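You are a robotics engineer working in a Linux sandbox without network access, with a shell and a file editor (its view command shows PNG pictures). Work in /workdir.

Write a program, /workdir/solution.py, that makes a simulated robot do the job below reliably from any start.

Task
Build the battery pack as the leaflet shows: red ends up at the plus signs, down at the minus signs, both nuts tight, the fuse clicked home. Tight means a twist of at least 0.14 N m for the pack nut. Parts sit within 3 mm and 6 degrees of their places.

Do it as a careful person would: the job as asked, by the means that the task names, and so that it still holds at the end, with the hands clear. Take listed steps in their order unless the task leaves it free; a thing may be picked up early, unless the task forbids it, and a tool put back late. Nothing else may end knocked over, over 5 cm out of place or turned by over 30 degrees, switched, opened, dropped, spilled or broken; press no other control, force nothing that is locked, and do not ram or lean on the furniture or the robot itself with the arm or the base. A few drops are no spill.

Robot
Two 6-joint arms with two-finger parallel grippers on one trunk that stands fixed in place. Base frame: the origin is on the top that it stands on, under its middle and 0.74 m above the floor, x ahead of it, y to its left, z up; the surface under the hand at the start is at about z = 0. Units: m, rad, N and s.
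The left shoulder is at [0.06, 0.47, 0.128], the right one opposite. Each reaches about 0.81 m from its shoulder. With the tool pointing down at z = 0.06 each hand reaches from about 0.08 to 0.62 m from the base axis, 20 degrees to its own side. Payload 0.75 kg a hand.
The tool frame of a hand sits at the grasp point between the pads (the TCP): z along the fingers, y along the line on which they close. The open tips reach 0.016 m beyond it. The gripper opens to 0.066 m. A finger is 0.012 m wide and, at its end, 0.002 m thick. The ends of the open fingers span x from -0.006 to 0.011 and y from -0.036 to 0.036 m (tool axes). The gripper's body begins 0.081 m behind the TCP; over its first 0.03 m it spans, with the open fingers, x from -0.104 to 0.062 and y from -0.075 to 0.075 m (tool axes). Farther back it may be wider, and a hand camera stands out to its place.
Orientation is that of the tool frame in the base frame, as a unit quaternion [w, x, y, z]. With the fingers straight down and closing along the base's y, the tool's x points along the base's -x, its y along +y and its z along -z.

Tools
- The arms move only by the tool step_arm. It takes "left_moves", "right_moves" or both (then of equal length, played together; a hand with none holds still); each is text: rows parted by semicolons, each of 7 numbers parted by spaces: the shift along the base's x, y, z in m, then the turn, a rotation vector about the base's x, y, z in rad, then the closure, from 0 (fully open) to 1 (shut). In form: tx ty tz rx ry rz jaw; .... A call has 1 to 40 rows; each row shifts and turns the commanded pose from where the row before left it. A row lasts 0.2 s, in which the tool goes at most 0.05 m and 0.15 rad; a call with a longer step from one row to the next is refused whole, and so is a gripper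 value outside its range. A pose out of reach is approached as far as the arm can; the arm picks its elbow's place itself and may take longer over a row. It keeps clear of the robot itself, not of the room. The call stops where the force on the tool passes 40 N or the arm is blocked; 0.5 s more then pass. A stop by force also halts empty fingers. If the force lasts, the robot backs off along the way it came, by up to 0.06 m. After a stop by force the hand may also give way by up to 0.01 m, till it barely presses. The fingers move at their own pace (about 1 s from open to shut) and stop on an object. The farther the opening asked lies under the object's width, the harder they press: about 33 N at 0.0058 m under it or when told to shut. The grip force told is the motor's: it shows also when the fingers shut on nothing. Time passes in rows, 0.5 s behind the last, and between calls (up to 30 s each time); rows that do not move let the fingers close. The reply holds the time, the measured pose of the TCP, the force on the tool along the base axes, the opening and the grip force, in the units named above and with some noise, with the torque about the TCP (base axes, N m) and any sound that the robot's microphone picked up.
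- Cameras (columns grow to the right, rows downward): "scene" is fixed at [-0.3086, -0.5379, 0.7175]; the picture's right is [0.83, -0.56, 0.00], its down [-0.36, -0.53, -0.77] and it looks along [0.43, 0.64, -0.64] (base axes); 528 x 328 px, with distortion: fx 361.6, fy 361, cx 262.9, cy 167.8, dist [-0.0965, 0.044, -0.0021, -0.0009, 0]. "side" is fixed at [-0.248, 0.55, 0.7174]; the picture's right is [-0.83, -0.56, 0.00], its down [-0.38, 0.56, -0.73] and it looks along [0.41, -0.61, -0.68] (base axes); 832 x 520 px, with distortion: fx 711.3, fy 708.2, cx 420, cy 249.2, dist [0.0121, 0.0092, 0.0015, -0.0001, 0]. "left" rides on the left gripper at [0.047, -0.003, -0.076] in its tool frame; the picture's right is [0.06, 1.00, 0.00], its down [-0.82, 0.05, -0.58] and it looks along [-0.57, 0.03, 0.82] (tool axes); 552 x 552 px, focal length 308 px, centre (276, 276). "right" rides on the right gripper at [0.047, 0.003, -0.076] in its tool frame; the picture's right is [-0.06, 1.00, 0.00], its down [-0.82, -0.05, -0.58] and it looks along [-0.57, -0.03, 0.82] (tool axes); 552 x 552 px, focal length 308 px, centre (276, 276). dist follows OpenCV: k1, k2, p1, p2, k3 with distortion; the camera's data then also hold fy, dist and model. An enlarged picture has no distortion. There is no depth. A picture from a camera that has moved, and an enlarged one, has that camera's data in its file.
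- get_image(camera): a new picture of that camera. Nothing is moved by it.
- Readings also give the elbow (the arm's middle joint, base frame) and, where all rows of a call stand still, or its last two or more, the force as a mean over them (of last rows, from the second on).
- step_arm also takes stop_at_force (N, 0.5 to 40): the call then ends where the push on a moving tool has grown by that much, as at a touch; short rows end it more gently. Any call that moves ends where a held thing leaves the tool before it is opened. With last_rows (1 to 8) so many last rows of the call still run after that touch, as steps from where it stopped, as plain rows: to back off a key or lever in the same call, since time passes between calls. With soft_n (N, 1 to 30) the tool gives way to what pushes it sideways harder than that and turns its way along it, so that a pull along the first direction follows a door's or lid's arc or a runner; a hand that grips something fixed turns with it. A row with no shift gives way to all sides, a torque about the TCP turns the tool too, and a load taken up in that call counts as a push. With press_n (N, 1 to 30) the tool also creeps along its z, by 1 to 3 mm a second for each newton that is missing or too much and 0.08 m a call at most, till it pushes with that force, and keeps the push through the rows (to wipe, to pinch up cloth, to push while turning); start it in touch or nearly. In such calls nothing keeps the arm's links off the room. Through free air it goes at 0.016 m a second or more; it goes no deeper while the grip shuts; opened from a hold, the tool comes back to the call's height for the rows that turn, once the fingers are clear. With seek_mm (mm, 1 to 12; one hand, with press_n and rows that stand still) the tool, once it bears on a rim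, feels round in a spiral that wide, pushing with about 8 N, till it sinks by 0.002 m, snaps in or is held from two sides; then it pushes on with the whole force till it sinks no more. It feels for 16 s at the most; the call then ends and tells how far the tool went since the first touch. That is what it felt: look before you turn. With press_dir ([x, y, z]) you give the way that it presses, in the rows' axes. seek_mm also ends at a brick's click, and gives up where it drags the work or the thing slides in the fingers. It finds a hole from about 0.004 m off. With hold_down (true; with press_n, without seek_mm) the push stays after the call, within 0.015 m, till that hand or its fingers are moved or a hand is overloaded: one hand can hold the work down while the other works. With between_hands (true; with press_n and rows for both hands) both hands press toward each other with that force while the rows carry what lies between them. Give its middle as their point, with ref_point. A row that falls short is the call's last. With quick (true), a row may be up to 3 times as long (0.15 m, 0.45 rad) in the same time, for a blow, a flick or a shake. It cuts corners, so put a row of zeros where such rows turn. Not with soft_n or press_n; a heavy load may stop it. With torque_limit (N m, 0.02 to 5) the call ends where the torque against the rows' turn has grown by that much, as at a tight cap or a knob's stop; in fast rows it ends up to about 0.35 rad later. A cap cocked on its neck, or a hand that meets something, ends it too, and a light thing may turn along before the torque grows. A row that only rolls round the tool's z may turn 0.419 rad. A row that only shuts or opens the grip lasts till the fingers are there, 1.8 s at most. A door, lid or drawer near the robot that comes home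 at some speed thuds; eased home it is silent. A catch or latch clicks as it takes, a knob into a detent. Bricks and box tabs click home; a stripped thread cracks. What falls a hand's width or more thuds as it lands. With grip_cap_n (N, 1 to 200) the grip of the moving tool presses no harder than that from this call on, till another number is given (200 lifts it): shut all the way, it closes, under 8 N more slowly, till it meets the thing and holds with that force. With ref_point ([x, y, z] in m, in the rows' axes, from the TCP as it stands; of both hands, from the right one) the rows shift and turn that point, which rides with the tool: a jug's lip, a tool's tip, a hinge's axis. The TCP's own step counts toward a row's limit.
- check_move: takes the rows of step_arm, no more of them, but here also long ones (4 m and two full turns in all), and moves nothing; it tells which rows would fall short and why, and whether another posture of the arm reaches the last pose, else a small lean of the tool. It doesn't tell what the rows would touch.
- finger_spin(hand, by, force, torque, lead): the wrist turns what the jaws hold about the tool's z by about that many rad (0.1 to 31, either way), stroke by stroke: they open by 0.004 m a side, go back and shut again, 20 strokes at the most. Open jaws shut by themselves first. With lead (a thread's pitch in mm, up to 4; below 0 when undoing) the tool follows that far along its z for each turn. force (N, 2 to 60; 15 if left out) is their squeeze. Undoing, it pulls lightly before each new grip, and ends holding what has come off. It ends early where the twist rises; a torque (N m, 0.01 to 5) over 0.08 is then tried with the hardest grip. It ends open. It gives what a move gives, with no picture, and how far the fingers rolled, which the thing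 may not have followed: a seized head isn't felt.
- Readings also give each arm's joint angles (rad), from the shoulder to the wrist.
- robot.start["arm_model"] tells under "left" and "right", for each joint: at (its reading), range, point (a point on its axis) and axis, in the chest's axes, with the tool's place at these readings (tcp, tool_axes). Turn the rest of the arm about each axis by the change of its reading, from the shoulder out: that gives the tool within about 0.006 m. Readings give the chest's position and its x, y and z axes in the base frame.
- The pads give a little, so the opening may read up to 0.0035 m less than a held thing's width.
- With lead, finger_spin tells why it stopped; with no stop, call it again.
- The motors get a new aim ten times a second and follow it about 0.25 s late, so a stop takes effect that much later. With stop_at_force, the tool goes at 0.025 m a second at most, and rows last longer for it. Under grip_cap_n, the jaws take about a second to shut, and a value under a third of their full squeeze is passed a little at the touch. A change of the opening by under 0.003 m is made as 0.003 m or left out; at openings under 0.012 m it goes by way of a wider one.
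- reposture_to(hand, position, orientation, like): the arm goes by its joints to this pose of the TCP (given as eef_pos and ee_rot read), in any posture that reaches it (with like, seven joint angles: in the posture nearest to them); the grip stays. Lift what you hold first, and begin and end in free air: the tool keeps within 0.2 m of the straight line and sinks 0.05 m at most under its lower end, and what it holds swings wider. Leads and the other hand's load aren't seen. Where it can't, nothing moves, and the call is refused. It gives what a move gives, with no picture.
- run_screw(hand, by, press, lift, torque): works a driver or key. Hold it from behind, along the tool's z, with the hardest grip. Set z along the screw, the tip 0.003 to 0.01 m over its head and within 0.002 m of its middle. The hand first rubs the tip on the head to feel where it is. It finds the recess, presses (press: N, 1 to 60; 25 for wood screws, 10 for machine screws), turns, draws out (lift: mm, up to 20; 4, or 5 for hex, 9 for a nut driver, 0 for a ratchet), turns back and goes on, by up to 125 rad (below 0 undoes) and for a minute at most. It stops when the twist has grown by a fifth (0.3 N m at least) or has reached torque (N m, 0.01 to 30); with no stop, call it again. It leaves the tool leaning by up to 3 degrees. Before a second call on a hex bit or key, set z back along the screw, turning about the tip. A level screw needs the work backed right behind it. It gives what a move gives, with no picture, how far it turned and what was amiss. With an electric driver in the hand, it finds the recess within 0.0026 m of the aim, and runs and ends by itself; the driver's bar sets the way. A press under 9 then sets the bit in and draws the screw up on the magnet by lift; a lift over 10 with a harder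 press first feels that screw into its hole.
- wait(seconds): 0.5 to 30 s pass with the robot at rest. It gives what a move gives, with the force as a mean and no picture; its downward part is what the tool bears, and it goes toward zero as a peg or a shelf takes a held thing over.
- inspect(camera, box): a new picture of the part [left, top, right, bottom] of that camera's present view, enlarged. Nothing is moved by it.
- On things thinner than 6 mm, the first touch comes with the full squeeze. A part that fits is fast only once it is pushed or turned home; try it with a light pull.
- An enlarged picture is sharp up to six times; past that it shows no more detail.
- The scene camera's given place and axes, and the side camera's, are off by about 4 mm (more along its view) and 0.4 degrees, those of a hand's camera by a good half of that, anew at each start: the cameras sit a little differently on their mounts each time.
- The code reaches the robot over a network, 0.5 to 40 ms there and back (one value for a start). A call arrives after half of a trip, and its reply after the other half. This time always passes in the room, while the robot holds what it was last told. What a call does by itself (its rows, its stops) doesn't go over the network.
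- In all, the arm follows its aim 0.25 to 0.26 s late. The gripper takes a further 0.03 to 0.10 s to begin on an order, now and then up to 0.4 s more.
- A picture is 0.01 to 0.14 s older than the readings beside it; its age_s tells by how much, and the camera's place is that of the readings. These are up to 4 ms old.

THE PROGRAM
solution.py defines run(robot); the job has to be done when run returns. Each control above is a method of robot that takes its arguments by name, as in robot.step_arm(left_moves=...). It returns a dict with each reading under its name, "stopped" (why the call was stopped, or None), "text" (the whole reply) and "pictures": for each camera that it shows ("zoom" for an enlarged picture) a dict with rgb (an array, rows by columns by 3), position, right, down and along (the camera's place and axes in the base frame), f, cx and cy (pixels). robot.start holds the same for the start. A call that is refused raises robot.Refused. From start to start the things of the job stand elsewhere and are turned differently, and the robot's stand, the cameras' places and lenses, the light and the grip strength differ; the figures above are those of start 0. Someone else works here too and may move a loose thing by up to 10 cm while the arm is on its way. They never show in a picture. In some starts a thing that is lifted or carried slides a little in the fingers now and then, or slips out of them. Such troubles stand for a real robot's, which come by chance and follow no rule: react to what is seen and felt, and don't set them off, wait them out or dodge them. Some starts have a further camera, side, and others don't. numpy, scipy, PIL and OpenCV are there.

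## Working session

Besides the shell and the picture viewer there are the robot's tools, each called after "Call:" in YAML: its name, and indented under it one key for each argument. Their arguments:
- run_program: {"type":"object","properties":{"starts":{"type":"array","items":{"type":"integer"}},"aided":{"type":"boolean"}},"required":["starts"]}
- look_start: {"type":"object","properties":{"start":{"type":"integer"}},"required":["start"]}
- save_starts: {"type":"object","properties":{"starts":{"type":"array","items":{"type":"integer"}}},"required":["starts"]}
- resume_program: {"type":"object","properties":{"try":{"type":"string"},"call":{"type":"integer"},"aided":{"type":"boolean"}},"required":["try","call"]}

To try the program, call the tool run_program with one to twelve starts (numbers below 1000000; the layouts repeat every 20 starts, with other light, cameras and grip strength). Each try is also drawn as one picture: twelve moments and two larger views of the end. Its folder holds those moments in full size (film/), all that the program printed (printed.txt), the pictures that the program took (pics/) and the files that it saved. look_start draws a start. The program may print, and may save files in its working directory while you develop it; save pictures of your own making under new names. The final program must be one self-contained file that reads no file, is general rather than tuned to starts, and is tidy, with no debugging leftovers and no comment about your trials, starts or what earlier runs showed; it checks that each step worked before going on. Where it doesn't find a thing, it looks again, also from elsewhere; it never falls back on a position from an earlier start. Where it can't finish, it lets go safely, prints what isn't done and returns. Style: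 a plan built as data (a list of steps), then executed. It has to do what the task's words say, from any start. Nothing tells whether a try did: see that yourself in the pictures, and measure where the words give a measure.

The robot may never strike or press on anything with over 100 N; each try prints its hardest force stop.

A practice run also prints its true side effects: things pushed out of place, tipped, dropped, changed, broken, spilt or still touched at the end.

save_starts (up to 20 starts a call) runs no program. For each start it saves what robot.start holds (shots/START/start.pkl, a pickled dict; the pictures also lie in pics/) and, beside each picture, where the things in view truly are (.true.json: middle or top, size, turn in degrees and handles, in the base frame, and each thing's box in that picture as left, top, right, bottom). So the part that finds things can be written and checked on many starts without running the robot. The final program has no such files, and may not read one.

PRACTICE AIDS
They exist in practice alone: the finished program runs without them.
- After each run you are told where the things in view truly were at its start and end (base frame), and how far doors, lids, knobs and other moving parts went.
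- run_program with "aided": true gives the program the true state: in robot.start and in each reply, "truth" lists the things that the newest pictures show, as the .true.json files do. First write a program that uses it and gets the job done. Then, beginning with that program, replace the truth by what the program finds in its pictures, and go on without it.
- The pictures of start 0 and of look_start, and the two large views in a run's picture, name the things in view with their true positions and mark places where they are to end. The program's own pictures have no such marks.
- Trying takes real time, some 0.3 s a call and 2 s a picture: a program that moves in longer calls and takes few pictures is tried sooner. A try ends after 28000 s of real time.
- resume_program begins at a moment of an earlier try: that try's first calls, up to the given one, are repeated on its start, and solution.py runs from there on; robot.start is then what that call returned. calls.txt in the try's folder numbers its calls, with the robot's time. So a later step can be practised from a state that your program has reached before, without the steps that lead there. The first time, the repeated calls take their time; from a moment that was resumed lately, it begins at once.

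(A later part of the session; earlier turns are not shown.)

Call:
run_program:
  starts: [7,16,3,6,8,10,12,14,15,19,2,9]
  aided: true

```text
start 7: the program ran to its end; ended at 1562 s after 981 calls; force stops 0; side effects: none; picture: runs/039_start7/film.png
truly, at the start (base frame, m): cell holder middle [0.275, 0.062, 0.047], turned 171.0 degrees; pack cell middle [0.2, 0.2, 0.033], turned 32.0 degrees; pack cell middle [0.234, 0.161, 0.033], turned -16.0 degrees; pack cell middle [0.345, 0.321, 0.037], turned 73.0 degrees; pack cell middle [0.291, 0.205, 0.037], turned -123.0 degrees; pack cell middle [0.292, 0.241, 0.037], turned -173.0 degrees; pack cell middle [0.2, 0.335, 0.033], turned 75.0 degrees; contact plate middle [0.35, -0.14, 0.009], turned -90.0 degrees; protection board middle [0.341, -0.229, 0.014], turned -103.0 degrees; blade fuse middle [0.218, -0.19, 0.014], turned -90.0 degrees; pack nut middle [0.246, -0.068, 0.011], turned 34.0 degrees; pack nut middle [0.176, -0.125, 0.009], turned -89.0 degrees; lid tray middle [0.29, -0.14, 0.008], turned -90.0 degrees; battery pack leaflet middle [0.535, 0.09, 0.133], turned -86.0 degrees; cell tray middle [0.29, 0.255, 0.009], turned -90.0 degrees
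truly, at the end (base frame, m): cell holder middle [0.249, 0.021, 0.047], turned 160.0 degrees; pack cell middle [0.267, 0.001, 0.041], turned 157.0 degrees; pack cell middle [0.245, 0.009, 0.041], turned -126.0 degrees; pack cell middle [0.276, 0.024, 0.041], turned -54.0 degrees; pack cell middle [0.231, 0.04, 0.041], turned -30.0 degrees; pack cell middle [0.222, 0.018, 0.041], turned -90.0 degrees; pack cell middle [0.253, 0.032, 0.041], turned -152.0 degrees; contact plate middle [0.248, 0.02, 0.074], turned -20.0 degrees; protection board middle [0.249, 0.021, 0.085], turned 160.0 degrees; blade fuse middle [0.252, 0.029, 0.095], turned 159.0 degrees; pack nut middle [0.298, 0.003, 0.089], turned 158.0 degrees; pack nut middle [0.2, 0.039, 0.089], turned 171.0 degrees; cell tray middle [0.29, 0.255, 0.009], turned -90.0 degrees; lid tray middle [0.291, -0.14, 0.008], turned -90.0 degrees
Trouble while trying to set the holder: the holder slipped out of the fingers.
Trouble while trying to set the holder: the holder slipped out of the fingers.
Trouble while trying to put in a cell of the back row: the cell slipped out of the fingers.
Trouble while trying to put on the contact plate: the board is not where it was.
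Trouble while trying to put on the first nut: the nut slipped out of the fingers.
Trouble while trying to push in the fuse: the fuse slipped out of the fingers.
Trouble while trying to push in the fuse: the fingers missed the fuse.
The pack is built.

start 16: the program ran to its end; ended at 1547 s after 1015 calls; force stops 0; side effects: none; picture: runs/039_start16/film.png
truly, at the start (base frame, m): cell holder middle [0.238, -0.002, 0.047], turned 115.0 degrees; pack cell middle [0.149, 0.137, 0.033], turned 110.0 degrees; pack cell middle [0.264, 0.133, 0.037], turned -138.0 degrees; pack cell middle [0.224, 0.229, 0.037], turned -63.0 degrees; pack cell middle [0.275, 0.255, 0.037], turned -90.0 degrees; pack cell middle [0.261, 0.222, 0.037], turned -18.0 degrees; pack cell middle [0.365, 0.262, 0.009], turned -92.0 degrees; contact plate middle [0.3, -0.205, 0.009], turned -87.0 degrees; protection board middle [0.267, -0.243, 0.019], turned 109.0 degrees; blade fuse middle [0.171, -0.263, 0.014], turned -87.0 degrees; pack nut middle [0.165, -0.158, 0.011], turned -87.0 degrees; pack nut middle [0.201, -0.21, 0.011], turned -81.0 degrees; battery pack leaflet middle [0.495, 0.094, 0.133], turned -91.0 degrees; cell tray middle [0.24, 0.205, 0.009], turned -90.0 degrees; lid tray middle [0.24, -0.209, 0.008], turned -87.0 degrees
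truly, at the end (base frame, m): cell holder middle [0.206, 0.01, 0.047], turned 141.0 degrees; pack cell middle [0.217, -0.015, 0.041], turned -90.0 degrees; pack cell middle [0.199, 0.001, 0.041], turned -58.0 degrees; pack cell middle [0.18, 0.015, 0.041], turned -96.0 degrees; pack cell middle [0.232, 0.004, 0.041], turned 140.0 degrees; pack cell middle [0.214, 0.019, 0.041], turned 82.0 degrees; pack cell middle [0.195, 0.034, 0.041], turned -29.0 degrees; contact plate middle [0.206, 0.01, 0.074], turned 141.0 degrees; protection board middle [0.206, 0.01, 0.085], turned 141.0 degrees; blade fuse middle [0.212, 0.017, 0.094], turned -39.0 degrees; pack nut middle [0.166, 0.043, 0.089], turned -82.0 degrees; pack nut middle [0.247, -0.023, 0.089], turned 78.0 degrees; lid tray middle [0.242, -0.209, 0.008], turned -86.0 degrees; cell tray middle [0.24, 0.205, 0.009], turned -90.0 degrees; battery pack leaflet middle [0.496, 0.094, 0.133], turned -92.0 degrees
Trouble while trying to put in a cell of the front row: the cell slipped out of the fingers.
Trouble while trying to put on the board: the board slipped out of the fingers.
Trouble while trying to put on the second nut: the nut slipped out of the fingers.
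Trouble while trying to push in the fuse: the fuse slipped out of the fingers.
The pack is built.

start 3: the program ran to its end; ended at 1667 s after 1037 calls; force stops 0; side effects: none; picture: runs/039_start3/film.png
truly, at the start (base frame, m): cell holder middle [0.188, -0.011, 0.047], turned 102.0 degrees; pack cell middle [0.126, 0.254, 0.037], turned -4.0 degrees; pack cell middle [0.271, 0.181, 0.037], turned -79.0 degrees; pack cell middle [0.188, 0.244, 0.037], turned -100.0 degrees; pack cell middle [0.232, 0.15, 0.037], turned -26.0 degrees; pack cell middle [0.175, 0.301, 0.033], turned -100.0 degrees; pack cell middle [0.28, 0.252, 0.033], turned 106.0 degrees; contact plate middle [0.25, -0.19, 0.009], turned -90.0 degrees; protection board middle [0.153, -0.157, 0.021], turned -15.0 degrees; blade fuse middle [0.118, -0.24, 0.014], turned -90.0 degrees; pack nut middle [0.106, -0.113, 0.011], turned -166.0 degrees; pack nut middle [0.132, -0.172, 0.011], turned 73.0 degrees; battery pack leaflet middle [0.426, -0.009, 0.133], turned -86.0 degrees; lid tray middle [0.19, -0.19, 0.008], turned -90.0 degrees; cell tray middle [0.198, 0.208, 0.009], turned -75.0 degrees
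truly, at the end (base frame, m): cell holder middle [0.203, 0.014, 0.047], turned 128.0 degrees; pack cell middle [0.213, 0.021, 0.041], turned -175.0 degrees; pack cell middle [0.209, -0.012, 0.041], turned 102.0 degrees; pack cell middle [0.179, 0.025, 0.041], turned 108.0 degrees; pack cell middle [0.194, 0.007, 0.041], turned -138.0 degrees; pack cell middle [0.228, 0.003, 0.041], turned -132.0 degrees; pack cell middle [0.198, 0.04, 0.041], turned -155.0 degrees; contact plate middle [0.203, 0.014, 0.074], turned -51.0 degrees; protection board middle [0.203, 0.014, 0.085], turned 128.0 degrees; blade fuse middle [0.209, 0.02, 0.094], turned -53.0 degrees; pack nut middle [0.171, 0.055, 0.089], turned -53.0 degrees; pack nut middle [0.235, -0.027, 0.089], turned -139.0 degrees; cell tray middle [0.197, 0.208, 0.009], turned -75.0 degrees; lid tray middle [0.19, -0.189, 0.008], turned -90.0 degrees; battery pack leaflet middle [0.427, -0.009, 0.133], turned -86.0 degrees
Trouble while trying to put in a cell of the front row: the cell slipped out of the fingers.
Trouble while trying to put in a cell of the front row: the cell slipped out of the fingers.
Trouble while trying to put on the contact plate: the plate slipped out of the fingers.
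Trouble while trying to put on the first nut: the nut slipped out of the fingers.
Trouble while trying to push in the fuse: the fuse slipped out of the fingers.
Trouble while trying to push in the fuse: the fuse is not where it was.
The pack is built.

start 6: the program ran to its end; ended at 663 s after 302 calls; force stops 0; side effects: none; picture: runs/039_start6/film.png
truly, at the start (base frame, m): cell holder middle [0.231, 0.053, 0.047], turned -35.0 degrees; pack cell middle [0.205, 0.305, 0.037], turned -90.0 degrees; pack cell middle [0.205, 0.255, 0.037], turned -90.0 degrees; pack cell middle [0.3, 0.255, 0.037], turned 166.0 degrees; pack cell middle [0.304, 0.322, 0.037], turned -29.0 degrees; pack cell middle [0.241, 0.207, 0.037], turned -25.0 degrees; pack cell middle [0.306, 0.209, 0.037], turned -176.0 degrees; contact plate middle [0.3, -0.14, 0.009], turned -90.0 degrees; protection board middle [0.28, -0.227, 0.014], turned -162.0 degrees; blade fuse middle [0.168, -0.19, 0.014], turned -90.0 degrees; pack nut middle [0.188, -0.126, 0.011], turned 78.0 degrees; pack nut middle [0.236, -0.159, 0.011], turned -169.0 degrees; lid tray middle [0.24, -0.14, 0.008], turned -90.0 degrees; battery pack leaflet middle [0.482, 0.123, 0.133], turned -93.0 degrees; cell tray middle [0.24, 0.255, 0.009], turned -90.0 degrees
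truly, at the end (base frame, m): cell holder middle [0.085, 0.279, 0.047], turned -101.0 degrees; pack cell middle [0.205, 0.305, 0.037], turned -90.0 degrees; pack cell middle [0.073, -0.03, 0.009], turned 33.0 degrees; pack cell middle [0.3, 0.255, 0.037], turned 166.0 degrees; pack cell middle [0.304, 0.322, 0.037], turned -29.0 degrees; pack cell middle [0.097, 0.276, 0.042], turned -20.0 degrees; pack cell middle [0.35, 0.028, 0.009], turned -53.0 degrees; contact plate middle [0.3, -0.14, 0.009], turned -90.0 degrees; protection board middle [0.28, -0.227, 0.014], turned -162.0 degrees; blade fuse middle [0.168, -0.19, 0.014], turned -90.0 degrees; pack nut middle [0.188, -0.126, 0.011], turned 78.0 degrees; pack nut middle [0.236, -0.159, 0.011], turned -169.0 degrees; cell tray middle [0.24, 0.255, 0.009], turned -90.0 degrees; lid tray middle [0.24, -0.14, 0.008], turned -90.0 degrees; battery pack leaflet middle [0.482, 0.123, 0.133], turned -93.0 degrees
Trouble while trying to put in a cell of the back row: the cell slipped out of the fingers.
Trouble while trying to put in a cell of the back row: the cell slipped out of the fingers.
Trouble while trying to put in a cell of the back row: the cell is not where it was.
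Trouble while trying to put in a cell of the back row: the cell is not where it was.
Trouble while trying to put in a cell of the back row: the cell is not where it was.
Trouble while trying to put in a cell of the back row: the cell is not where it was.
Trouble while trying to put in a cell of the back row: the cell is not where it was.
Trouble while trying to put in a cell of the back row: the cell is not where it was.
Trouble while trying to put in a cell of the back row: the cell is not where it was.
Trouble while trying to put in a cell of the back row: no way is clear for the left hand.
Not done: put in a cell of the back row; put in a cell of the back row; put in a cell of the front row; put in a cell of the front row; put in a cell of the front row; put on the contact plate; put on the board; put on the first nut; run the first nut down; put on the second nut; run the second nut down; tighten the second nut; tighten the first nut; push in the fuse; take the hands away.

start 8: the program ran to its end; ended at 1743 s after 1083 calls; force stops 0; side effects: none; picture: runs/039_start8/film.png
truly, at the start (base frame, m): cell holder middle [0.155, -0.018, 0.047], turned -6.0 degrees; pack cell middle [0.187, 0.138, 0.037], turned 140.0 degrees; pack cell middle [0.115, 0.197, 0.037], turned -171.0 degrees; pack cell middle [0.176, 0.197, 0.037], turned 49.0 degrees; pack cell middle [0.212, 0.251, 0.037], turned -85.0 degrees; pack cell middle [0.238, 0.164, 0.037], turned -123.0 degrees; pack cell middle [0.125, 0.265, 0.037], turned -42.0 degrees; contact plate middle [0.25, -0.191, 0.009], turned -75.0 degrees; protection board middle [0.245, -0.18, 0.018], turned 17.0 degrees; blade fuse middle [0.135, -0.272, 0.014], turned -75.0 degrees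; pack nut middle [0.109, -0.171, 0.011], turned -75.0 degrees; pack nut middle [0.121, -0.219, 0.011], turned -75.0 degrees; battery pack leaflet middle [0.443, -0.023, 0.133], turned -93.0 degrees; cell tray middle [0.181, 0.198, 0.009], turned -85.0 degrees; lid tray middle [0.192, -0.206, 0.008], turned -75.0 degrees
truly, at the end (base frame, m): cell holder middle [0.2, 0.017, 0.047], turned -33.0 degrees; pack cell middle [0.207, 0.027, 0.041], turned 34.0 degrees; pack cell middle [0.214, -0.006, 0.041], turned 91.0 degrees; pack cell middle [0.227, 0.014, 0.041], turned -38.0 degrees; pack cell middle [0.194, 0.007, 0.041], turned 70.0 degrees; pack cell middle [0.186, 0.04, 0.041], turned -45.0 degrees; pack cell middle [0.174, 0.02, 0.041], turned -60.0 degrees; contact plate middle [0.201, 0.017, 0.074], turned -33.0 degrees; protection board middle [0.2, 0.017, 0.085], turned -33.0 degrees; blade fuse middle [0.195, 0.009, 0.094], turned 146.0 degrees; pack nut middle [0.156, 0.045, 0.089], turned 164.0 degrees; pack nut middle [0.244, -0.011, 0.089], turned 116.0 degrees; cell tray middle [0.181, 0.199, 0.009], turned -85.0 degrees; lid tray middle [0.191, -0.207, 0.008], turned -76.0 degrees; battery pack leaflet middle [0.443, -0.023, 0.133], turned -93.0 degrees
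Trouble while trying to put in a cell of the front row: the cell slipped out of the fingers.
Trouble while trying to put on the contact plate: the plate slipped out of the fingers.
Trouble while trying to put on the second nut: the nut slipped out of the fingers.
Trouble while trying to put on the second nut: no nut can be picked up.
Trouble while trying to put on the second nut: no nut can be picked up.
Trouble while trying to put on the second nut: no nut can be picked up.
Trouble while trying to push in the fuse: the fuse slipped out of the fingers.
The pack is built.

start 10: the program ran to its end; ended at 2355 s after 1372 calls; force stops 0; side effects: none; picture: runs/039_start10/film.png
truly, at the start (base frame, m): cell holder middle [0.303, 0.008, 0.047], turned 145.0 degrees; pack cell middle [0.253, 0.27, 0.037], turned 54.0 degrees; pack cell middle [0.256, 0.215, 0.037], turned 52.0 degrees; pack cell middle [0.367, 0.282, 0.037], turned 175.0 degrees; pack cell middle [0.325, 0.25, 0.037], turned -23.0 degrees; pack cell middle [0.329, 0.14, 0.037], turned -81.0 degrees; pack cell middle [0.389, 0.208, 0.037], turned 24.0 degrees; contact plate middle [0.404, -0.184, 0.009], turned -84.0 degrees; protection board middle [0.316, -0.155, 0.02], turned -49.0 degrees; blade fuse middle [0.277, -0.248, 0.014], turned -84.0 degrees; pack nut middle [0.224, -0.146, 0.008], turned 0.0 degrees; pack nut middle [0.229, -0.195, 0.007], turned -126.0 degrees; lid tray middle [0.344, -0.191, 0.008], turned -84.0 degrees; battery pack leaflet middle [0.588, -0.016, 0.133], turned -93.0 degrees; cell tray middle [0.324, 0.212, 0.009], turned -86.0 degrees
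truly, at the end (base frame, m): cell holder middle [0.245, 0.0, 0.047], turned 167.0 degrees; pack cell middle [0.248, 0.012, 0.042], turned -122.0 degrees; pack cell middle [0.265, -0.018, 0.042], turned 156.0 degrees; pack cell middle [0.271, 0.006, 0.042], turned 66.0 degrees; pack cell middle [0.219, -0.007, 0.042], turned 156.0 degrees; pack cell middle [0.242, -0.012, 0.042], turned -1.0 degrees; pack cell middle [0.224, 0.017, 0.042], turned 66.0 degrees; contact plate middle [0.245, 0.0, 0.074], turned 167.0 degrees; protection board middle [0.245, 0.0, 0.085], turned 167.0 degrees; blade fuse middle [0.278, -0.247, 0.014], turned -84.0 degrees; pack nut middle [0.296, -0.012, 0.09], turned -12.0 degrees; pack nut middle [0.194, 0.011, 0.089], turned 42.0 degrees; cell tray middle [0.324, 0.212, 0.009], turned -86.0 degrees; lid tray middle [0.345, -0.19, 0.008], turned -84.0 degrees
Trouble while trying to put in a cell of the back row: the cell slipped out of the fingers.
Trouble while trying to put on the first nut: the nut slipped out of the fingers.
Trouble while trying to put on the first nut: the holder is not where it was.
Trouble while trying to put on the second nut: the nut slipped out of the fingers.
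Trouble while trying to run the second nut down: the nut does not run down.
Trouble while trying to run the second nut down: the nut does not run down.
Trouble while trying to run the second nut down: the nut does not run down.
Trouble while trying to run the second nut down: the nut does not run down.
Trouble while trying to run the second nut down: the nut does not run down.
Trouble while trying to run the second nut down: the nut does not run down.
Trouble while trying to run the second nut down: the nut is not where it was.
Trouble while trying to run the second nut down: the nut is not where it was.
Trouble while trying to run the second nut down: the nut does not run down.
Trouble while trying to run the second nut down: the nut is not where it was.
Not done: run the second nut down; tighten the second nut; tighten the first nut; push in the fuse; take the hands away.

start 12: the program ran to its end; ended at 1567 s after 1009 calls; force stops 0; side effects: none; picture: runs/039_start12/film.png
truly, at the start (base frame, m): cell holder middle [0.251, 0.017, 0.047], turned 121.0 degrees; pack cell middle [0.233, 0.259, 0.037], turned 110.0 degrees; pack cell middle [0.281, 0.254, 0.037], turned -84.0 degrees; pack cell middle [0.292, 0.194, 0.037], turned -179.0 degrees; pack cell middle [0.395, 0.283, 0.033], turned -115.0 degrees; pack cell middle [0.379, 0.223, 0.033], turned 54.0 degrees; pack cell middle [0.316, 0.236, 0.037], turned 91.0 degrees; contact plate middle [0.349, -0.188, 0.009], turned -87.0 degrees; protection board middle [0.281, -0.134, 0.018], turned 142.0 degrees; blade fuse middle [0.22, -0.245, 0.014], turned -87.0 degrees; pack nut middle [0.195, -0.119, 0.011], turned 162.0 degrees; pack nut middle [0.217, -0.19, 0.011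], turned -87.0 degrees; lid tray middle [0.289, -0.191, 0.008], turned -87.0 degrees; battery pack leaflet middle [0.546, 0.054, 0.133], turned -91.0 degrees; cell tray middle [0.29, 0.205, 0.009], turned -90.0 degrees
truly, at the end (base frame, m): cell holder middle [0.238, 0.019, 0.047], turned 141.0 degrees; pack cell middle [0.212, 0.024, 0.041], turned 46.0 degrees; pack cell middle [0.23, 0.009, 0.041], turned 148.0 degrees; pack cell middle [0.227, 0.043, 0.041], turned -125.0 degrees; pack cell middle [0.264, 0.013, 0.041], turned -164.0 degrees; pack cell middle [0.246, 0.028, 0.041], turned 147.0 degrees; pack cell middle [0.249, -0.006, 0.041], turned 64.0 degrees; contact plate middle [0.237, 0.019, 0.074], turned 141.0 degrees; protection board middle [0.237, 0.019, 0.085], turned 141.0 degrees; blade fuse middle [0.243, 0.026, 0.094], turned -40.0 degrees; pack nut middle [0.198, 0.052, 0.089], turned 148.0 degrees; pack nut middle [0.278, -0.014, 0.089], turned 29.0 degrees; cell tray middle [0.29, 0.205, 0.009], turned -90.0 degrees; lid tray middle [0.289, -0.191, 0.008], turned -87.0 degrees
Trouble while trying to put in a cell of the back row: the cell slipped out of the fingers.
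Trouble while trying to put on the contact plate: the board slipped out of the fingers.
Trouble while trying to put on the first nut: the nut slipped out of the fingers.
Trouble while trying to put on the second nut: the nut is not where it was.
Trouble while trying to push in the fuse: the fuse slipped out of the fingers.
Trouble while trying to push in the fuse: the fuse is not where it was.
Trouble while trying to push in the fuse: no fuse can be picked up.
The pack is built.

start 14: the program ran to its end; ended at 1626 s after 1065 calls; force stops 0; side effects: none; picture: runs/039_start14/film.png
truly, at the start (base frame, m): cell holder middle [0.226, 0.084, 0.047], turned -127.0 degrees; pack cell middle [0.218, 0.351, 0.033], turned -41.0 degrees; pack cell middle [0.24, 0.235, 0.037], turned -42.0 degrees; pack cell middle [0.173, 0.207, 0.037], turned -171.0 degrees; pack cell middle [0.308, 0.193, 0.037], turned 132.0 degrees; pack cell middle [0.15, 0.298, 0.033], turned -31.0 degrees; pack cell middle [0.306, 0.238, 0.037], turned 25.0 degrees; contact plate middle [0.289, -0.128, 0.009], turned -100.0 degrees; protection board middle [0.161, -0.059, 0.016], turned -18.0 degrees; blade fuse middle [0.168, -0.19, 0.014], turned -90.0 degrees; pack nut middle [0.168, -0.085, 0.011], turned -90.0 degrees; pack nut middle [0.168, -0.135, 0.011], turned -90.0 degrees; lid tray middle [0.24, -0.14, 0.008], turned -90.0 degrees; battery pack leaflet middle [0.486, 0.184, 0.133], turned -89.0 degrees; cell tray middle [0.24, 0.255, 0.009], turned -90.0 degrees
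truly, at the end (base frame, m): cell holder middle [0.203, 0.03, 0.047], turned 157.0 degrees; pack cell middle [0.23, 0.032, 0.041], turned -57.0 degrees; pack cell middle [0.22, 0.009, 0.041], turned -34.0 degrees; pack cell middle [0.198, 0.019, 0.041], turned -93.0 degrees; pack cell middle [0.185, 0.05, 0.041], turned 15.0 degrees; pack cell middle [0.208, 0.041, 0.041], turned 170.0 degrees; pack cell middle [0.176, 0.028, 0.041], turned -49.0 degrees; contact plate middle [0.202, 0.03, 0.074], turned -23.0 degrees; protection board middle [0.202, 0.03, 0.085], turned 157.0 degrees; blade fuse middle [0.205, 0.038, 0.094], turned 157.0 degrees; pack nut middle [0.155, 0.051, 0.089], turned -69.0 degrees; pack nut middle [0.25, 0.01, 0.089], turned -9.0 degrees; cell tray middle [0.24, 0.255, 0.009], turned -90.0 degrees; lid tray middle [0.24, -0.14, 0.008], turned -90.0 degrees; battery pack leaflet middle [0.486, 0.184, 0.133], turned -89.0 degrees
Trouble while trying to put in a cell of the back row: the cell slipped out of the fingers.
Trouble while trying to put on the contact plate: the plate slipped out of the fingers.
Trouble while trying to put on the board: the board slipped out of the fingers.
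Trouble while trying to put on the second nut: the nut slipped out of the fingers.
Trouble while trying to push in the fuse: the fuse slipped out of the fingers.
The pack is built.

start 15: the program ran to its end; ended at 1415 s after 893 calls; force stops 0; side effects: none; picture: runs/039_start15/film.png
truly, at the start (base frame, m): cell holder middle [0.272, 0.021, 0.047], turned 77.0 degrees; pack cell middle [0.259, 0.274, 0.037], turned -38.0 degrees; pack cell middle [0.203, 0.351, 0.033], turned 124.0 degrees; pack cell middle [0.149, 0.265, 0.033], turned -105.0 degrees; pack cell middle [0.303, 0.283, 0.037], turned 104.0 degrees; pack cell middle [0.353, 0.194, 0.009], turned -118.0 degrees; pack cell middle [0.326, 0.35, 0.033], turned -19.0 degrees; contact plate middle [0.299, -0.158, 0.009], turned -92.0 degrees; protection board middle [0.129, -0.1, 0.015], turned 40.0 degrees; blade fuse middle [0.165, -0.203, 0.014], turned -92.0 degrees; pack nut middle [0.167, -0.097, 0.012], turned -93.0 degrees; pack nut middle [0.151, -0.142, 0.011], turned -32.0 degrees; battery pack leaflet middle [0.48, -0.005, 0.133], turned -92.0 degrees; lid tray middle [0.239, -0.155, 0.008], turned -92.0 degrees; cell tray middle [0.24, 0.255, 0.009], turned -90.0 degrees
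truly, at the end (base frame, m): cell holder middle [0.228, 0.004, 0.047], turned 15.0 degrees; pack cell middle [0.225, 0.016, 0.041], turned -157.0 degrees; pack cell middle [0.248, 0.023, 0.041], turned 43.0 degrees; pack cell middle [0.255, -0.001, 0.041], turned 101.0 degrees; pack cell middle [0.202, 0.01, 0.041], turned 166.0 degrees; pack cell middle [0.208, -0.013, 0.041], turned -176.0 degrees; pack cell middle [0.232, -0.007, 0.041], turned 65.0 degrees; contact plate middle [0.229, 0.005, 0.074], turned 15.0 degrees; protection board middle [0.228, 0.005, 0.085], turned 15.0 degrees; blade fuse middle [0.231, -0.004, 0.094], turned 15.0 degrees; pack nut middle [0.178, -0.01, 0.089], turned -91.0 degrees; pack nut middle [0.278, 0.018, 0.089], turned 5.0 degrees; cell tray middle [0.24, 0.255, 0.009], turned -90.0 degrees; lid tray middle [0.239, -0.156, 0.008], turned -92.0 degrees
Trouble while trying to put in a cell of the back row: the cell slipped out of the fingers.
Trouble while trying to put on the second nut: the nut is not where it was.
Trouble while trying to put on the second nut: the nut slipped out of the fingers.
Trouble while trying to push in the fuse: the fuse slipped out of the fingers.
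The pack is built.

start 19: the program ran to its end; ended at 1556 s after 1010 calls; force stops 0; side effects: none; picture: runs/039_start19/film.png
truly, at the start (base frame, m): cell holder middle [0.251, -0.065, 0.047], turned 19.0 degrees; pack cell middle [0.18, 0.125, 0.037], turned 9.0 degrees; pack cell middle [0.181, 0.085, 0.037], turned -44.0 degrees; pack cell middle [0.244, 0.135, 0.037], turned -101.0 degrees; pack cell middle [0.311, 0.166, 0.037], turned 87.0 degrees; pack cell middle [0.243, 0.204, 0.037], turned -153.0 degrees; pack cell middle [0.238, 0.095, 0.037], turned -120.0 degrees; contact plate middle [0.3, -0.24, 0.009], turned -90.0 degrees; protection board middle [0.269, -0.292, 0.018], turned 76.0 degrees; blade fuse middle [0.168, -0.29, 0.014], turned -90.0 degrees; pack nut middle [0.192, -0.189, 0.011], turned 60.0 degrees; pack nut middle [0.202, -0.252, 0.011], turned 149.0 degrees; battery pack leaflet middle [0.491, 0.005, 0.133], turned -86.0 degrees; cell tray middle [0.244, 0.16, 0.009], turned -87.0 degrees; lid tray middle [0.24, -0.24, 0.008], turned -90.0 degrees
truly, at the end (base frame, m): cell holder middle [0.245, -0.021, 0.047], turned 24.0 degrees; pack cell middle [0.218, -0.019, 0.041], turned 45.0 degrees; pack cell middle [0.24, -0.01, 0.041], turned -143.0 degrees; pack cell middle [0.25, -0.032, 0.041], turned 90.0 degrees; pack cell middle [0.262, 0.0, 0.041], turned 90.0 degrees; pack cell middle [0.272, -0.023, 0.041], turned -168.0 degrees; pack cell middle [0.228, -0.041, 0.041], turned 24.0 degrees; contact plate middle [0.245, -0.02, 0.074], turned 23.0 degrees; protection board middle [0.245, -0.02, 0.085], turned 23.0 degrees; blade fuse middle [0.249, -0.028, 0.094], turned -157.0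 degrees; pack nut middle [0.198, -0.042, 0.089], turned 80.0 degrees; pack nut middle [0.293, 0.0, 0.089], turned 84.0 degrees; lid tray middle [0.241, -0.24, 0.008], turned -90.0 degrees; cell tray middle [0.244, 0.16, 0.009], turned -87.0 degrees
Trouble while trying to put in a cell of the back row: the cell slipped out of the fingers.
Trouble while trying to put on the board: the board slipped out of the fingers.
Trouble while trying to put on the second nut: the nut slipped out of the fingers.
Trouble while trying to push in the fuse: the fuse slipped out of the fingers.
The pack is built.

start 2: the program ran to its end; ended at 2914 s after 1912 calls; force stops 23, the hardest at 58 N; side effects: none; picture: runs/039_start2/film.png
truly, at the start (base frame, m): cell holder middle [0.198, -0.002, 0.047], turned 127.0 degrees; pack cell middle [0.103, 0.239, 0.037], turned 16.0 degrees; pack cell middle [0.176, 0.278, 0.037], turned 32.0 degrees; pack cell middle [0.133, 0.278, 0.037], turned -139.0 degrees; pack cell middle [0.201, 0.11, 0.033], turned -128.0 degrees; pack cell middle [0.102, 0.179, 0.037], turned -79.0 degrees; pack cell middle [0.224, 0.145, 0.037], turned 25.0 degrees; contact plate middle [0.25, -0.19, 0.009], turned -90.0 degrees; protection board middle [0.205, -0.284, 0.013], turned 110.0 degrees; blade fuse middle [0.118, -0.24, 0.014], turned -90.0 degrees; pack nut middle [0.16, -0.14, 0.011], turned 171.0 degrees; pack nut middle [0.118, -0.185, 0.011], turned -90.0 degrees; battery pack leaflet middle [0.427, 0.024, 0.133], turned -93.0 degrees; lid tray middle [0.19, -0.19, 0.008], turned -90.0 degrees; cell tray middle [0.17, 0.205, 0.009], turned -90.0 degrees
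truly, at the end (base frame, m): cell holder middle [0.196, 0.003, 0.047], turned 123.0 degrees; pack cell middle [0.172, 0.016, 0.041], turned 167.0 degrees; pack cell middle [0.206, 0.009, 0.041], turned -104.0 degrees; pack cell middle [0.219, -0.011, 0.041], turned -75.0 degrees; pack cell middle [0.186, -0.004, 0.041], turned -50.0 degrees; pack cell middle [0.193, 0.03, 0.041], turned 31.0 degrees; pack cell middle [0.199, -0.024, 0.041], turned 158.0 degrees; contact plate middle [0.195, 0.003, 0.074], turned 123.0 degrees; protection board middle [0.195, 0.003, 0.085], turned 123.0 degrees; blade fuse middle [0.202, 0.008, 0.095], turned -56.0 degrees; pack nut middle [0.224, -0.04, 0.089], turned -83.0 degrees; pack nut middle [0.167, 0.047, 0.089], turned -23.0 degrees; cell tray middle [0.17, 0.206, 0.009], turned -90.0 degrees; lid tray middle [0.19, -0.19, 0.008], turned -90.0 degrees; battery pack leaflet middle [0.427, 0.024, 0.133], turned -93.0 degrees
Trouble while trying to put in a cell of the back row: the cell slipped out of the fingers.
Trouble while trying to put in a cell of the back row: the cell is not where it was.
Trouble while trying to put in a cell of the front row: the cell is not where it was.
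Trouble while trying to put in a cell of the front row: the cell is not where it was.
Trouble while trying to put in a cell of the front row: a move was stopped: stopped in row 15 (left hand): the force on the tool passed its limit at 58 N (the readings are from after the stop) (hand on the robot's body); the commanded pose is now the measured one.
Trouble while trying to put on the first nut: the nut slipped out of the fingers.
Trouble while trying to put on the first nut: the nut is not where it was.
Trouble while trying to tighten the second nut: the holder is not where it was.
Trouble while trying to push in the fuse: the fuse slipped out of the fingers.
Trouble while trying to push in the fuse: no fuse can be picked up.
Trouble while trying to push in the fuse: the fuse does not click home.
Trouble while trying to push in the fuse: the fuse does not click home.
Trouble while trying to push in the fuse: the fuse does not click home.
Trouble while trying to push in the fuse: the fuse does not click home.
Trouble while trying to push in the fuse: no fuse can be picked up.
Trouble while trying to push in the fuse: no fuse can be picked up.
The pack is built.

start 9: the program ran to its end; ended at 1422 s after 886 calls; force stops 0; side effects: none; picture: runs/039_start9/film.png
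truly, at the start (base frame, m): cell holder middle [0.276, 0.05, 0.047], turned 88.0 degrees; pack cell middle [0.349, 0.309, 0.037], turned 162.0 degrees; pack cell middle [0.272, 0.24, 0.037], turned 86.0 degrees; pack cell middle [0.323, 0.159, 0.033], turned -34.0 degrees; pack cell middle [0.296, 0.301, 0.037], turned -21.0 degrees; pack cell middle [0.357, 0.222, 0.037], turned -154.0 degrees; pack cell middle [0.29, 0.201, 0.037], turned 50.0 degrees; contact plate middle [0.35, -0.14, 0.009], turned -90.0 degrees; protection board middle [0.356, -0.081, 0.018], turned 168.0 degrees; blade fuse middle [0.218, -0.19, 0.014], turned -90.0 degrees; pack nut middle [0.201, -0.083, 0.011], turned -171.0 degrees; pack nut middle [0.218, -0.135, 0.011], turned -90.0 degrees; lid tray middle [0.29, -0.14, 0.008], turned -90.0 degrees; battery pack leaflet middle [0.537, 0.002, 0.133], turned -89.0 degrees; cell tray middle [0.29, 0.255, 0.009], turned -90.0 degrees
truly, at the end (base frame, m): cell holder middle [0.213, 0.02, 0.047], turned 150.0 degrees; pack cell middle [0.239, 0.018, 0.041], turned 26.0 degrees; pack cell middle [0.186, 0.021, 0.041], turned 78.0 degrees; pack cell middle [0.207, 0.01, 0.041], turned -153.0 degrees; pack cell middle [0.198, 0.042, 0.041], turned 71.0 degrees; pack cell middle [0.219, 0.03, 0.041], turned 4.0 degrees; pack cell middle [0.227, -0.002, 0.041], turned 114.0 degrees; contact plate middle [0.212, 0.02, 0.074], turned 150.0 degrees; protection board middle [0.212, 0.02, 0.085], turned 150.0 degrees; blade fuse middle [0.216, 0.028, 0.094], turned -30.0 degrees; pack nut middle [0.168, 0.046, 0.089], turned -61.0 degrees; pack nut middle [0.258, -0.006, 0.089], turned -58.0 degrees; cell tray middle [0.29, 0.255, 0.009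], turned -90.0 degrees; lid tray middle [0.29, -0.14, 0.008], turned -90.0 degrees
Trouble while trying to put in a cell of the front row: the cell slipped out of the fingers.
Trouble while trying to put on the contact plate: the plate slipped out of the fingers.
Trouble while trying to put on the first nut: the nut slipped out of the fingers.
Trouble while trying to push in the fuse: the fuse slipped out of the fingers.
The pack is built.
```

```bash
cd /workdir; cat runs/039_start*/trace.txt | grep ISIN | cut -d']' -f2 | sort | uniq -c; grep -v "steer\| try\|>>" runs/039_start6/trace.txt | sed -n '/step 4/,$p' | cut -c1-260 | head -120
```

```text
     11  ISIN empty board False
     68  ISIN empty cell False
     10  ISIN empty fuse False
     22  ISIN empty nut False
     11  ISIN empty plate False
     11  ISIN filled board True
      5  ISIN filled cell False
     62  ISIN filled cell True
     10  ISIN filled fuse True
      4  ISIN filled nut False
     18  ISIN filled nut True
     11  ISIN filled plate True
[ 75   120] ==== step 4 put in a cell of the back row
[ 77   122]   sight holder 0.92 423 moved [ 0.08 -0.3   0.54  0.05  0.01 -0.01] [219.86  28.29   0.25]
[ 77   122]   sight cell 0.41 25 moved [ -1.03  -0.2  -22.57   3.96   3.06   0.02] [200.06  47.47  19.59]
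[ 77   122] ISIN empty cell False
[ 77   122] pick cell left [300.26 210.8   34.45] yaw 135.001
[ 79   126]   sight cell 0.659 87 moved [ 0.15 -0.83  2.99 -0.71 -0.62 -0.06] [300.42 209.97  37.44]
[ 83   132]   closed on cell left 0.017 [ 0.51  0.02  0.25  0.18 -0.01 -0.1 ]
[ 85   135] FORCED SLIP cell [292.44 190.64  91.64]
[ 87   137] TROUBLE the cell slipped out of the fingers
[ 99   152]   surveyed [(True, array([295.42, 256.75,  34.12]), array([-0.05, -0.  ,  1.  ])), (True, array([296.78, 322.47,  34.6 ]), array([0., 0., 1.]))] [('holder', [225, 29, 47], -20.0, 0), ('k cell', [205, 305, 37], -90.0, 0), ('k cell', [205, 255, 37], 
[101   159]   sight holder 0.929 458 moved [-1.23  1.6  -0.8   0.09  0.11  0.01] [219.65  28.62  -0.07]
[101   159]   sight cell 0.5 33 moved [ -0.69  -0.45 -18.53  -0.09   0.16   0.  ] [200.27  47.5   23.36]
[101   159]   seated [ -0.69  -0.45 -18.53  -0.09   0.16   0.  ]
[103   162]   examine cell 0.683 [346.59  28.25   6.05] [-0.79 -0.61  0.  ] [('holder', [225, 29, 47], -20.0, 0), ('k cell', [205, 305, 37], -90.0, 0), ('k cell', [205, 255, 37], -90.0, 0), ('k cell', [300, 255, 37], 166.0, 0), ('k cell', [304, 322, 37], -29.0
[103   162] pick cell left [197.26 253.71  35.05] yaw 135.07
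[105   167]   sight cell 0.652 86 moved [ 1.94  1.82  2.14  4.02 -2.07 -0.33] [199.2  255.53  37.19]
[109   172]   closed on cell left 0.017 [ 0.68  0.92 -0.12  0.02 -0.06  0.25]
[110   174] hand over [ 98.11  43.6  167.82] [ 0.42 -0.91  0.  ] [ 100.72    5.62  141.88 -139.51   64.18  -20.67] [ 60.15  13.08 129.02 119.06  69.29 -57.53]
[112   184] TROUBLE the cell slipped out of the fingers
[124   204]   surveyed [(True, array([294.16, 256.12,  34.35]), array([-0.02, -0.  ,  1.  ])), (True, array([296.37, 323.26,  34.47]), array([ 0.01, -0.01,  1.  ]))] [('holder', [225, 29, 47], -20.0, 0), ('k cell', [205, 305, 37], -90.0, 0), ('k cell', [73, -3
[126   226]   sight holder 0.937 460 moved [-1.25  1.8  -1.28  0.01  0.07  0.12] [219.74  28.3   -0.12]
[126   226]   sight cell 0.608 45 moved [ -2.64  -1.1  -10.48   0.44   0.56   0.  ] [198.4   46.56  31.35]
[126   226]   seated [ -2.64  -1.1  -10.48   0.44   0.56   0.  ]
[128   230]   examine cell 0.698 [346.29  28.98   6.78] [-0.8  -0.61  0.  ] [('holder', [225, 29, 47], -20.0, 0), ('k cell', [205, 305, 37], -90.0, 0), ('k cell', [73, -30, 9], 33.0, 90), ('k cell', [300, 255, 37], 166.0, 0), ('k cell', [304, 322, 37], -29.0, 
[130   233]   examine cell None [223.87  42.78  60.66] [-0.02  0.13  0.99] [('holder', [225, 29, 47], -20.0, 0), ('k cell', [205, 305, 37], -90.0, 0), ('k cell', [73, -30, 9], 33.0, 90), ('k cell', [300, 255, 37], 166.0, 0), ('k cell', [304, 322, 37], -29.0, 0
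[130   233] TROUBLE the cell is not where it was
[143   254]   surveyed [(True, array([294.13, 257.02,  34.15]), array([-0.02, -0.  ,  1.  ])), (True, array([296.63, 324.28,  34.2 ]), array([ 0.  , -0.01,  1.  ]))] [('holder', [225, 29, 47], -20.0, 0), ('k cell', [205, 305, 37], -90.0, 0), ('k cell', [73, -3
[145   280]   sight holder 0.912 425 moved [-0.44  1.93 -1.07  0.03 -0.19  0.1 ] [220.3   28.6   -0.14]
[145   280]   sight cell 0.339 39 moved [ 0.92 -8.5   0.91  2.68 -0.6   0.01] [202.39  39.45  42.66]
[147   283]   examine cell 0.729 [345.96  29.37   6.76] [-0.8  -0.61  0.  ] [('holder', [225, 29, 47], -20.0, 0), ('k cell', [205, 305, 37], -90.0, 0), ('k cell', [73, -30, 9], 33.0, 90), ('k cell', [300, 255, 37], 166.0, 0), ('k cell', [304, 322, 37], -29.0, 
[150   292]   examine cell None [ 238.35 -165.6    33.38] [-0.12  0.17 -0.98] [('holder', [225, 29, 47], -20.0, 0), ('k cell', [205, 305, 37], -90.0, 0), ('k cell', [73, -30, 9], 33.0, 90), ('k cell', [300, 255, 37], 166.0, 0), ('k cell', [304, 322, 37], -29.0
[150   292] TROUBLE the cell is not where it was
[162   308]   surveyed [(True, array([294.46, 257.17,  34.06]), array([-0.02, -0.01,  1.  ])), (True, array([296.76, 324.3 ,  34.39]), array([ 0.01, -0.01,  1.  ]))] [('holder', [225, 29, 47], -20.0, 0), ('k cell', [205, 305, 37], -90.0, 0), ('k cell', [73, -3
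[162   308] holder to [200.  20.] -34.558 from [220.7   27.07] -19.558
[162   308] pick holder right [220.7   27.07   0.93] yaw 160.442
[165   337]   sight holder 0.944 373 moved [-0.46  1.71 -1.14  0.11  0.09  0.12] [220.25  28.77  -0.22]
[169   343]   closed on holder right 0.052 [ 0.76 -0.26  0.53 -0.07 -0.37 -0.04]
[175   353]   sight holder 0.955 381 moved [ 0.44  0.2  -0.14 -0.02 -0.15 -0.33] [200.44  20.2   -0.14]
[178   360]   sight holder 0.884 412 moved [-0.07 -0.34 -0.13 -0.08 -0.06 -0.01] [200.37  19.85  -0.28]
[178   360]   sight cell 0.315 34 moved [ 2.4  -7.7  -1.89 -2.58  0.79 -0.02] [189.8   35.81  39.74]
[180   363]   examine cell 0.683 [346.42  29.09   6.36] [-0.8  -0.61  0.  ] [('holder', [205, 20, 47], -36.0, 0), ('k cell', [205, 305, 37], -90.0, 0), ('k cell', [73, -30, 9], 33.0, 90), ('k cell', [300, 255, 37], 166.0, 0), ('k cell', [304, 322, 37], -29.0, 
[183   371]   examine cell None [ 236.81 -165.54   33.64] [-0.06  0.18 -0.98] [('holder', [205, 20, 47], -36.0, 0), ('k cell', [205, 305, 37], -90.0, 0), ('k cell', [73, -30, 9], 33.0, 90), ('k cell', [300, 255, 37], 166.0, 0), ('k cell', [304, 322, 37], -29.0
[183   371] TROUBLE the cell is not where it was
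[195   387]   surveyed [(True, array([294.68, 256.75,  34.16]), array([-0.01, -0.01,  1.  ])), (True, array([297.16, 323.97,  34.26]), array([ 0., -0.,  1.]))] [('holder', [205, 20, 47], -36.0, 0), ('k cell', [205, 305, 37], -90.0, 0), ('k cell', [73, -30, 9],
[198   413]   sight holder 0.931 446 moved [-1.84  1.93 -0.58  0.18  0.06 -0.02] [199.2   20.28   0.08]
[198   413]   sight cell 0.515 35 moved [ -0.41   0.96 -16.7    3.13   0.71  -0.02] [186.01  44.76  25.41]
[198   413]   seated [ -0.41   0.96 -16.7    3.13   0.71  -0.02]
[200   417]   examine cell 0.784 [345.2   28.65   7.88] [-0.8 -0.6  0. ] [('holder', [205, 20, 47], -36.0, 0), ('k cell', [205, 305, 37], -90.0, 0), ('k cell', [73, -30, 9], 33.0, 90), ('k cell', [300, 255, 37], 166.0, 0), ('k cell', [304, 322, 37], -29.0, 0),
[202   420]   examine cell None [207.21  33.36  59.75] [0.   0.13 0.99] [('holder', [205, 20, 47], -36.0, 0), ('k cell', [205, 305, 37], -90.0, 0), ('k cell', [73, -30, 9], 33.0, 90), ('k cell', [300, 255, 37], 166.0, 0), ('k cell', [304, 322, 37], -29.0, 0), 
[202   420] TROUBLE the cell is not where it was
[214   439]   surveyed [(True, array([294.94, 256.84,  34.06]), array([-0.03, -0.  ,  1.  ])), (True, array([296.97, 322.6 ,  34.  ]), array([0., 0., 1.]))] [('holder', [205, 20, 47], -36.0, 0), ('k cell', [205, 305, 37], -90.0, 0), ('k cell', [73, -30, 9], 33
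[217   462]   sight holder 0.931 407 moved [-0.81  1.57 -0.53  0.02 -0.04  0.14] [199.76  19.87   0.06]
[217   462]   sight cell 0.391 25 moved [ -0.95  -0.48 -19.37   1.7    0.26   0.  ] [185.92  43.01  22.64]
[219   465]   examine cell 0.656 [345.58  27.88   6.46] [-0.8 -0.6  0. ] [('holder', [205, 20, 47], -36.0, 0), ('k cell', [205, 305, 37], -90.0, 0), ('k cell', [73, -30, 9], 33.0, 90), ('k cell', [300, 255, 37], 166.0, 0), ('k cell', [304, 322, 37], -29.0, 0),
[221   469]   examine cell None [170.52  21.61  21.37] [-0.22  0.34  0.91] [('holder', [205, 20, 47], -36.0, 0), ('k cell', [205, 305, 37], -90.0, 0), ('k cell', [73, -30, 9], 33.0, 90), ('k cell', [300, 255, 37], 166.0, 0), ('k cell', [304, 322, 37], -29.0, 0
[221   469] TROUBLE the cell is not where it was
[233   487]   surveyed [(True, array([294.74, 256.71,  34.12]), array([-0.02, -0.01,  1.  ])), (True, array([296.62, 322.57,  34.77]), array([0., 0., 1.]))] [('holder', [205, 20, 47], -36.0, 0), ('k cell', [205, 305, 37], -90.0, 0), ('k cell', [73, -30, 9], 33
[236   509]   sight holder 0.874 401 moved [ 0.01  1.79 -1.    0.01 -0.31  0.11] [200.67  20.37  -0.29]
[236   509]   sight cell 0.269 21 moved [ 2.81 -9.87  2.32 -1.4   1.1  -0.01] [190.4   34.14  43.91]
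[238   511]   examine cell 0.707 [345.89  29.38   6.84] [-0.8  -0.61  0.  ] [('holder', [205, 20, 47], -36.0, 0), ('k cell', [205, 305, 37], -90.0, 0), ('k cell', [73, -30, 9], 33.0, 90), ('k cell', [300, 255, 37], 166.0, 0), ('k cell', [304, 322, 37], -29.0, 
[241   520]   examine cell None [ 238.79 -166.5    33.45] [-0.12  0.17 -0.98] [('holder', [205, 20, 47], -36.0, 0), ('k cell', [205, 305, 37], -90.0, 0), ('k cell', [73, -30, 9], 33.0, 90), ('k cell', [300, 255, 37], 166.0, 0), ('k cell', [304, 322, 37], -29.0
[241   520] TROUBLE the cell is not where it was
[253   535]   surveyed [(True, array([294.63, 256.67,  34.4 ]), array([-0.01, -0.  ,  1.  ])), (True, array([297.14, 323.95,  34.53]), array([ 0.01, -0.  ,  1.  ]))] [('holder', [205, 20, 47], -36.0, 0), ('k cell', [205, 305, 37], -90.0, 0), ('k cell', [73, -3
[253   535] holder to [130.  90.] 24.992 from [200.73  17.91] -35.008
[253   535] pick holder left [200.73  17.91   0.74] yaw 144.992
[256   562]   sight holder 0.857 239 moved [-1.03  2.48 -1.24  0.13 -0.02  0.1 ] [199.7  20.4  -0.5]
[261   569]   closed on holder left 0.052 [ 0.27 -1.    0.83 -0.26  0.14  0.02]
[267   581]   sight holder 0.906 365 moved [ 0.65  0.15 -0.23 -0.11 -0.19  0.04] [130.65  90.15  -0.23]
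[269   584]   sight holder 0.96 427 moved [-0.98 -0.1   0.18  0.1   0.13 -0.09] [129.67  90.05  -0.05]
[269   584]   sight cell 0.595 44 moved [-1.13  2.26 -9.8   0.57  1.71  0.  ] [101.67  93.08  32.11]
[269   584]   seated [-1.13  2.26 -9.8   0.57  1.71  0.  ]
[271   587]   examine cell 0.654 [345.48  28.77   9.44] [-0.8  -0.6  -0.01] [('holder', [135, 90, 47], 24.0, 0), ('k cell', [205, 305, 37], -90.0, 0), ('k cell', [73, -30, 9], 33.0, 90), ('k cell', [300, 255, 37], 166.0, 0), ('k cell', [304, 322, 37], -29.0, 0
[273   591]   examine cell None [185.22   8.23  38.21] [-0.86  0.52  0.  ] [('holder', [135, 90, 47], 24.0, 0), ('k cell', [205, 305, 37], -90.0, 0), ('k cell', [73, -30, 9], 33.0, 90), ('k cell', [300, 255, 37], 166.0, 0), ('k cell', [304, 322, 37], -29.0, 0)
[273   591] TROUBLE the cell is not where it was
[285   607]   surveyed [(True, array([294.75, 256.68,  34.08]), array([-0.01, -0.01,  1.  ])), (True, array([297.07, 324.05,  34.32]), array([ 0.  , -0.01,  1.  ]))] [('holder', [135, 90, 47], 24.0, 0), ('k cell', [205, 305, 37], -90.0, 0), ('k cell', [73, -30
[285   607] holder to [240.  30.] -20.101 from [130.12  89.43] 24.899
[285   607] pick holder left [130.12  89.43   0.46] yaw -155.101
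[287   628]   sight holder 0.902 359 moved [ 0.52  0.67 -0.59 -0.04 -0.07  0.13] [130.64  90.1   -0.13]
[291   635]   closed on holder left 0.052 [ 0.93 -0.9   0.7   0.3   0.08  0.08]
[292   636] TROUBLE no way is clear for the left hand
[296   650] aside holder [ 80. 280.   0.]
[301   660]   sight holder 0.93 373 moved [-0.87 -0.97  0.51  0.12 -0.07 -0.22] [ 79.13 279.03   0.51]
[302   662] real 918.16 cpu 208.618
```

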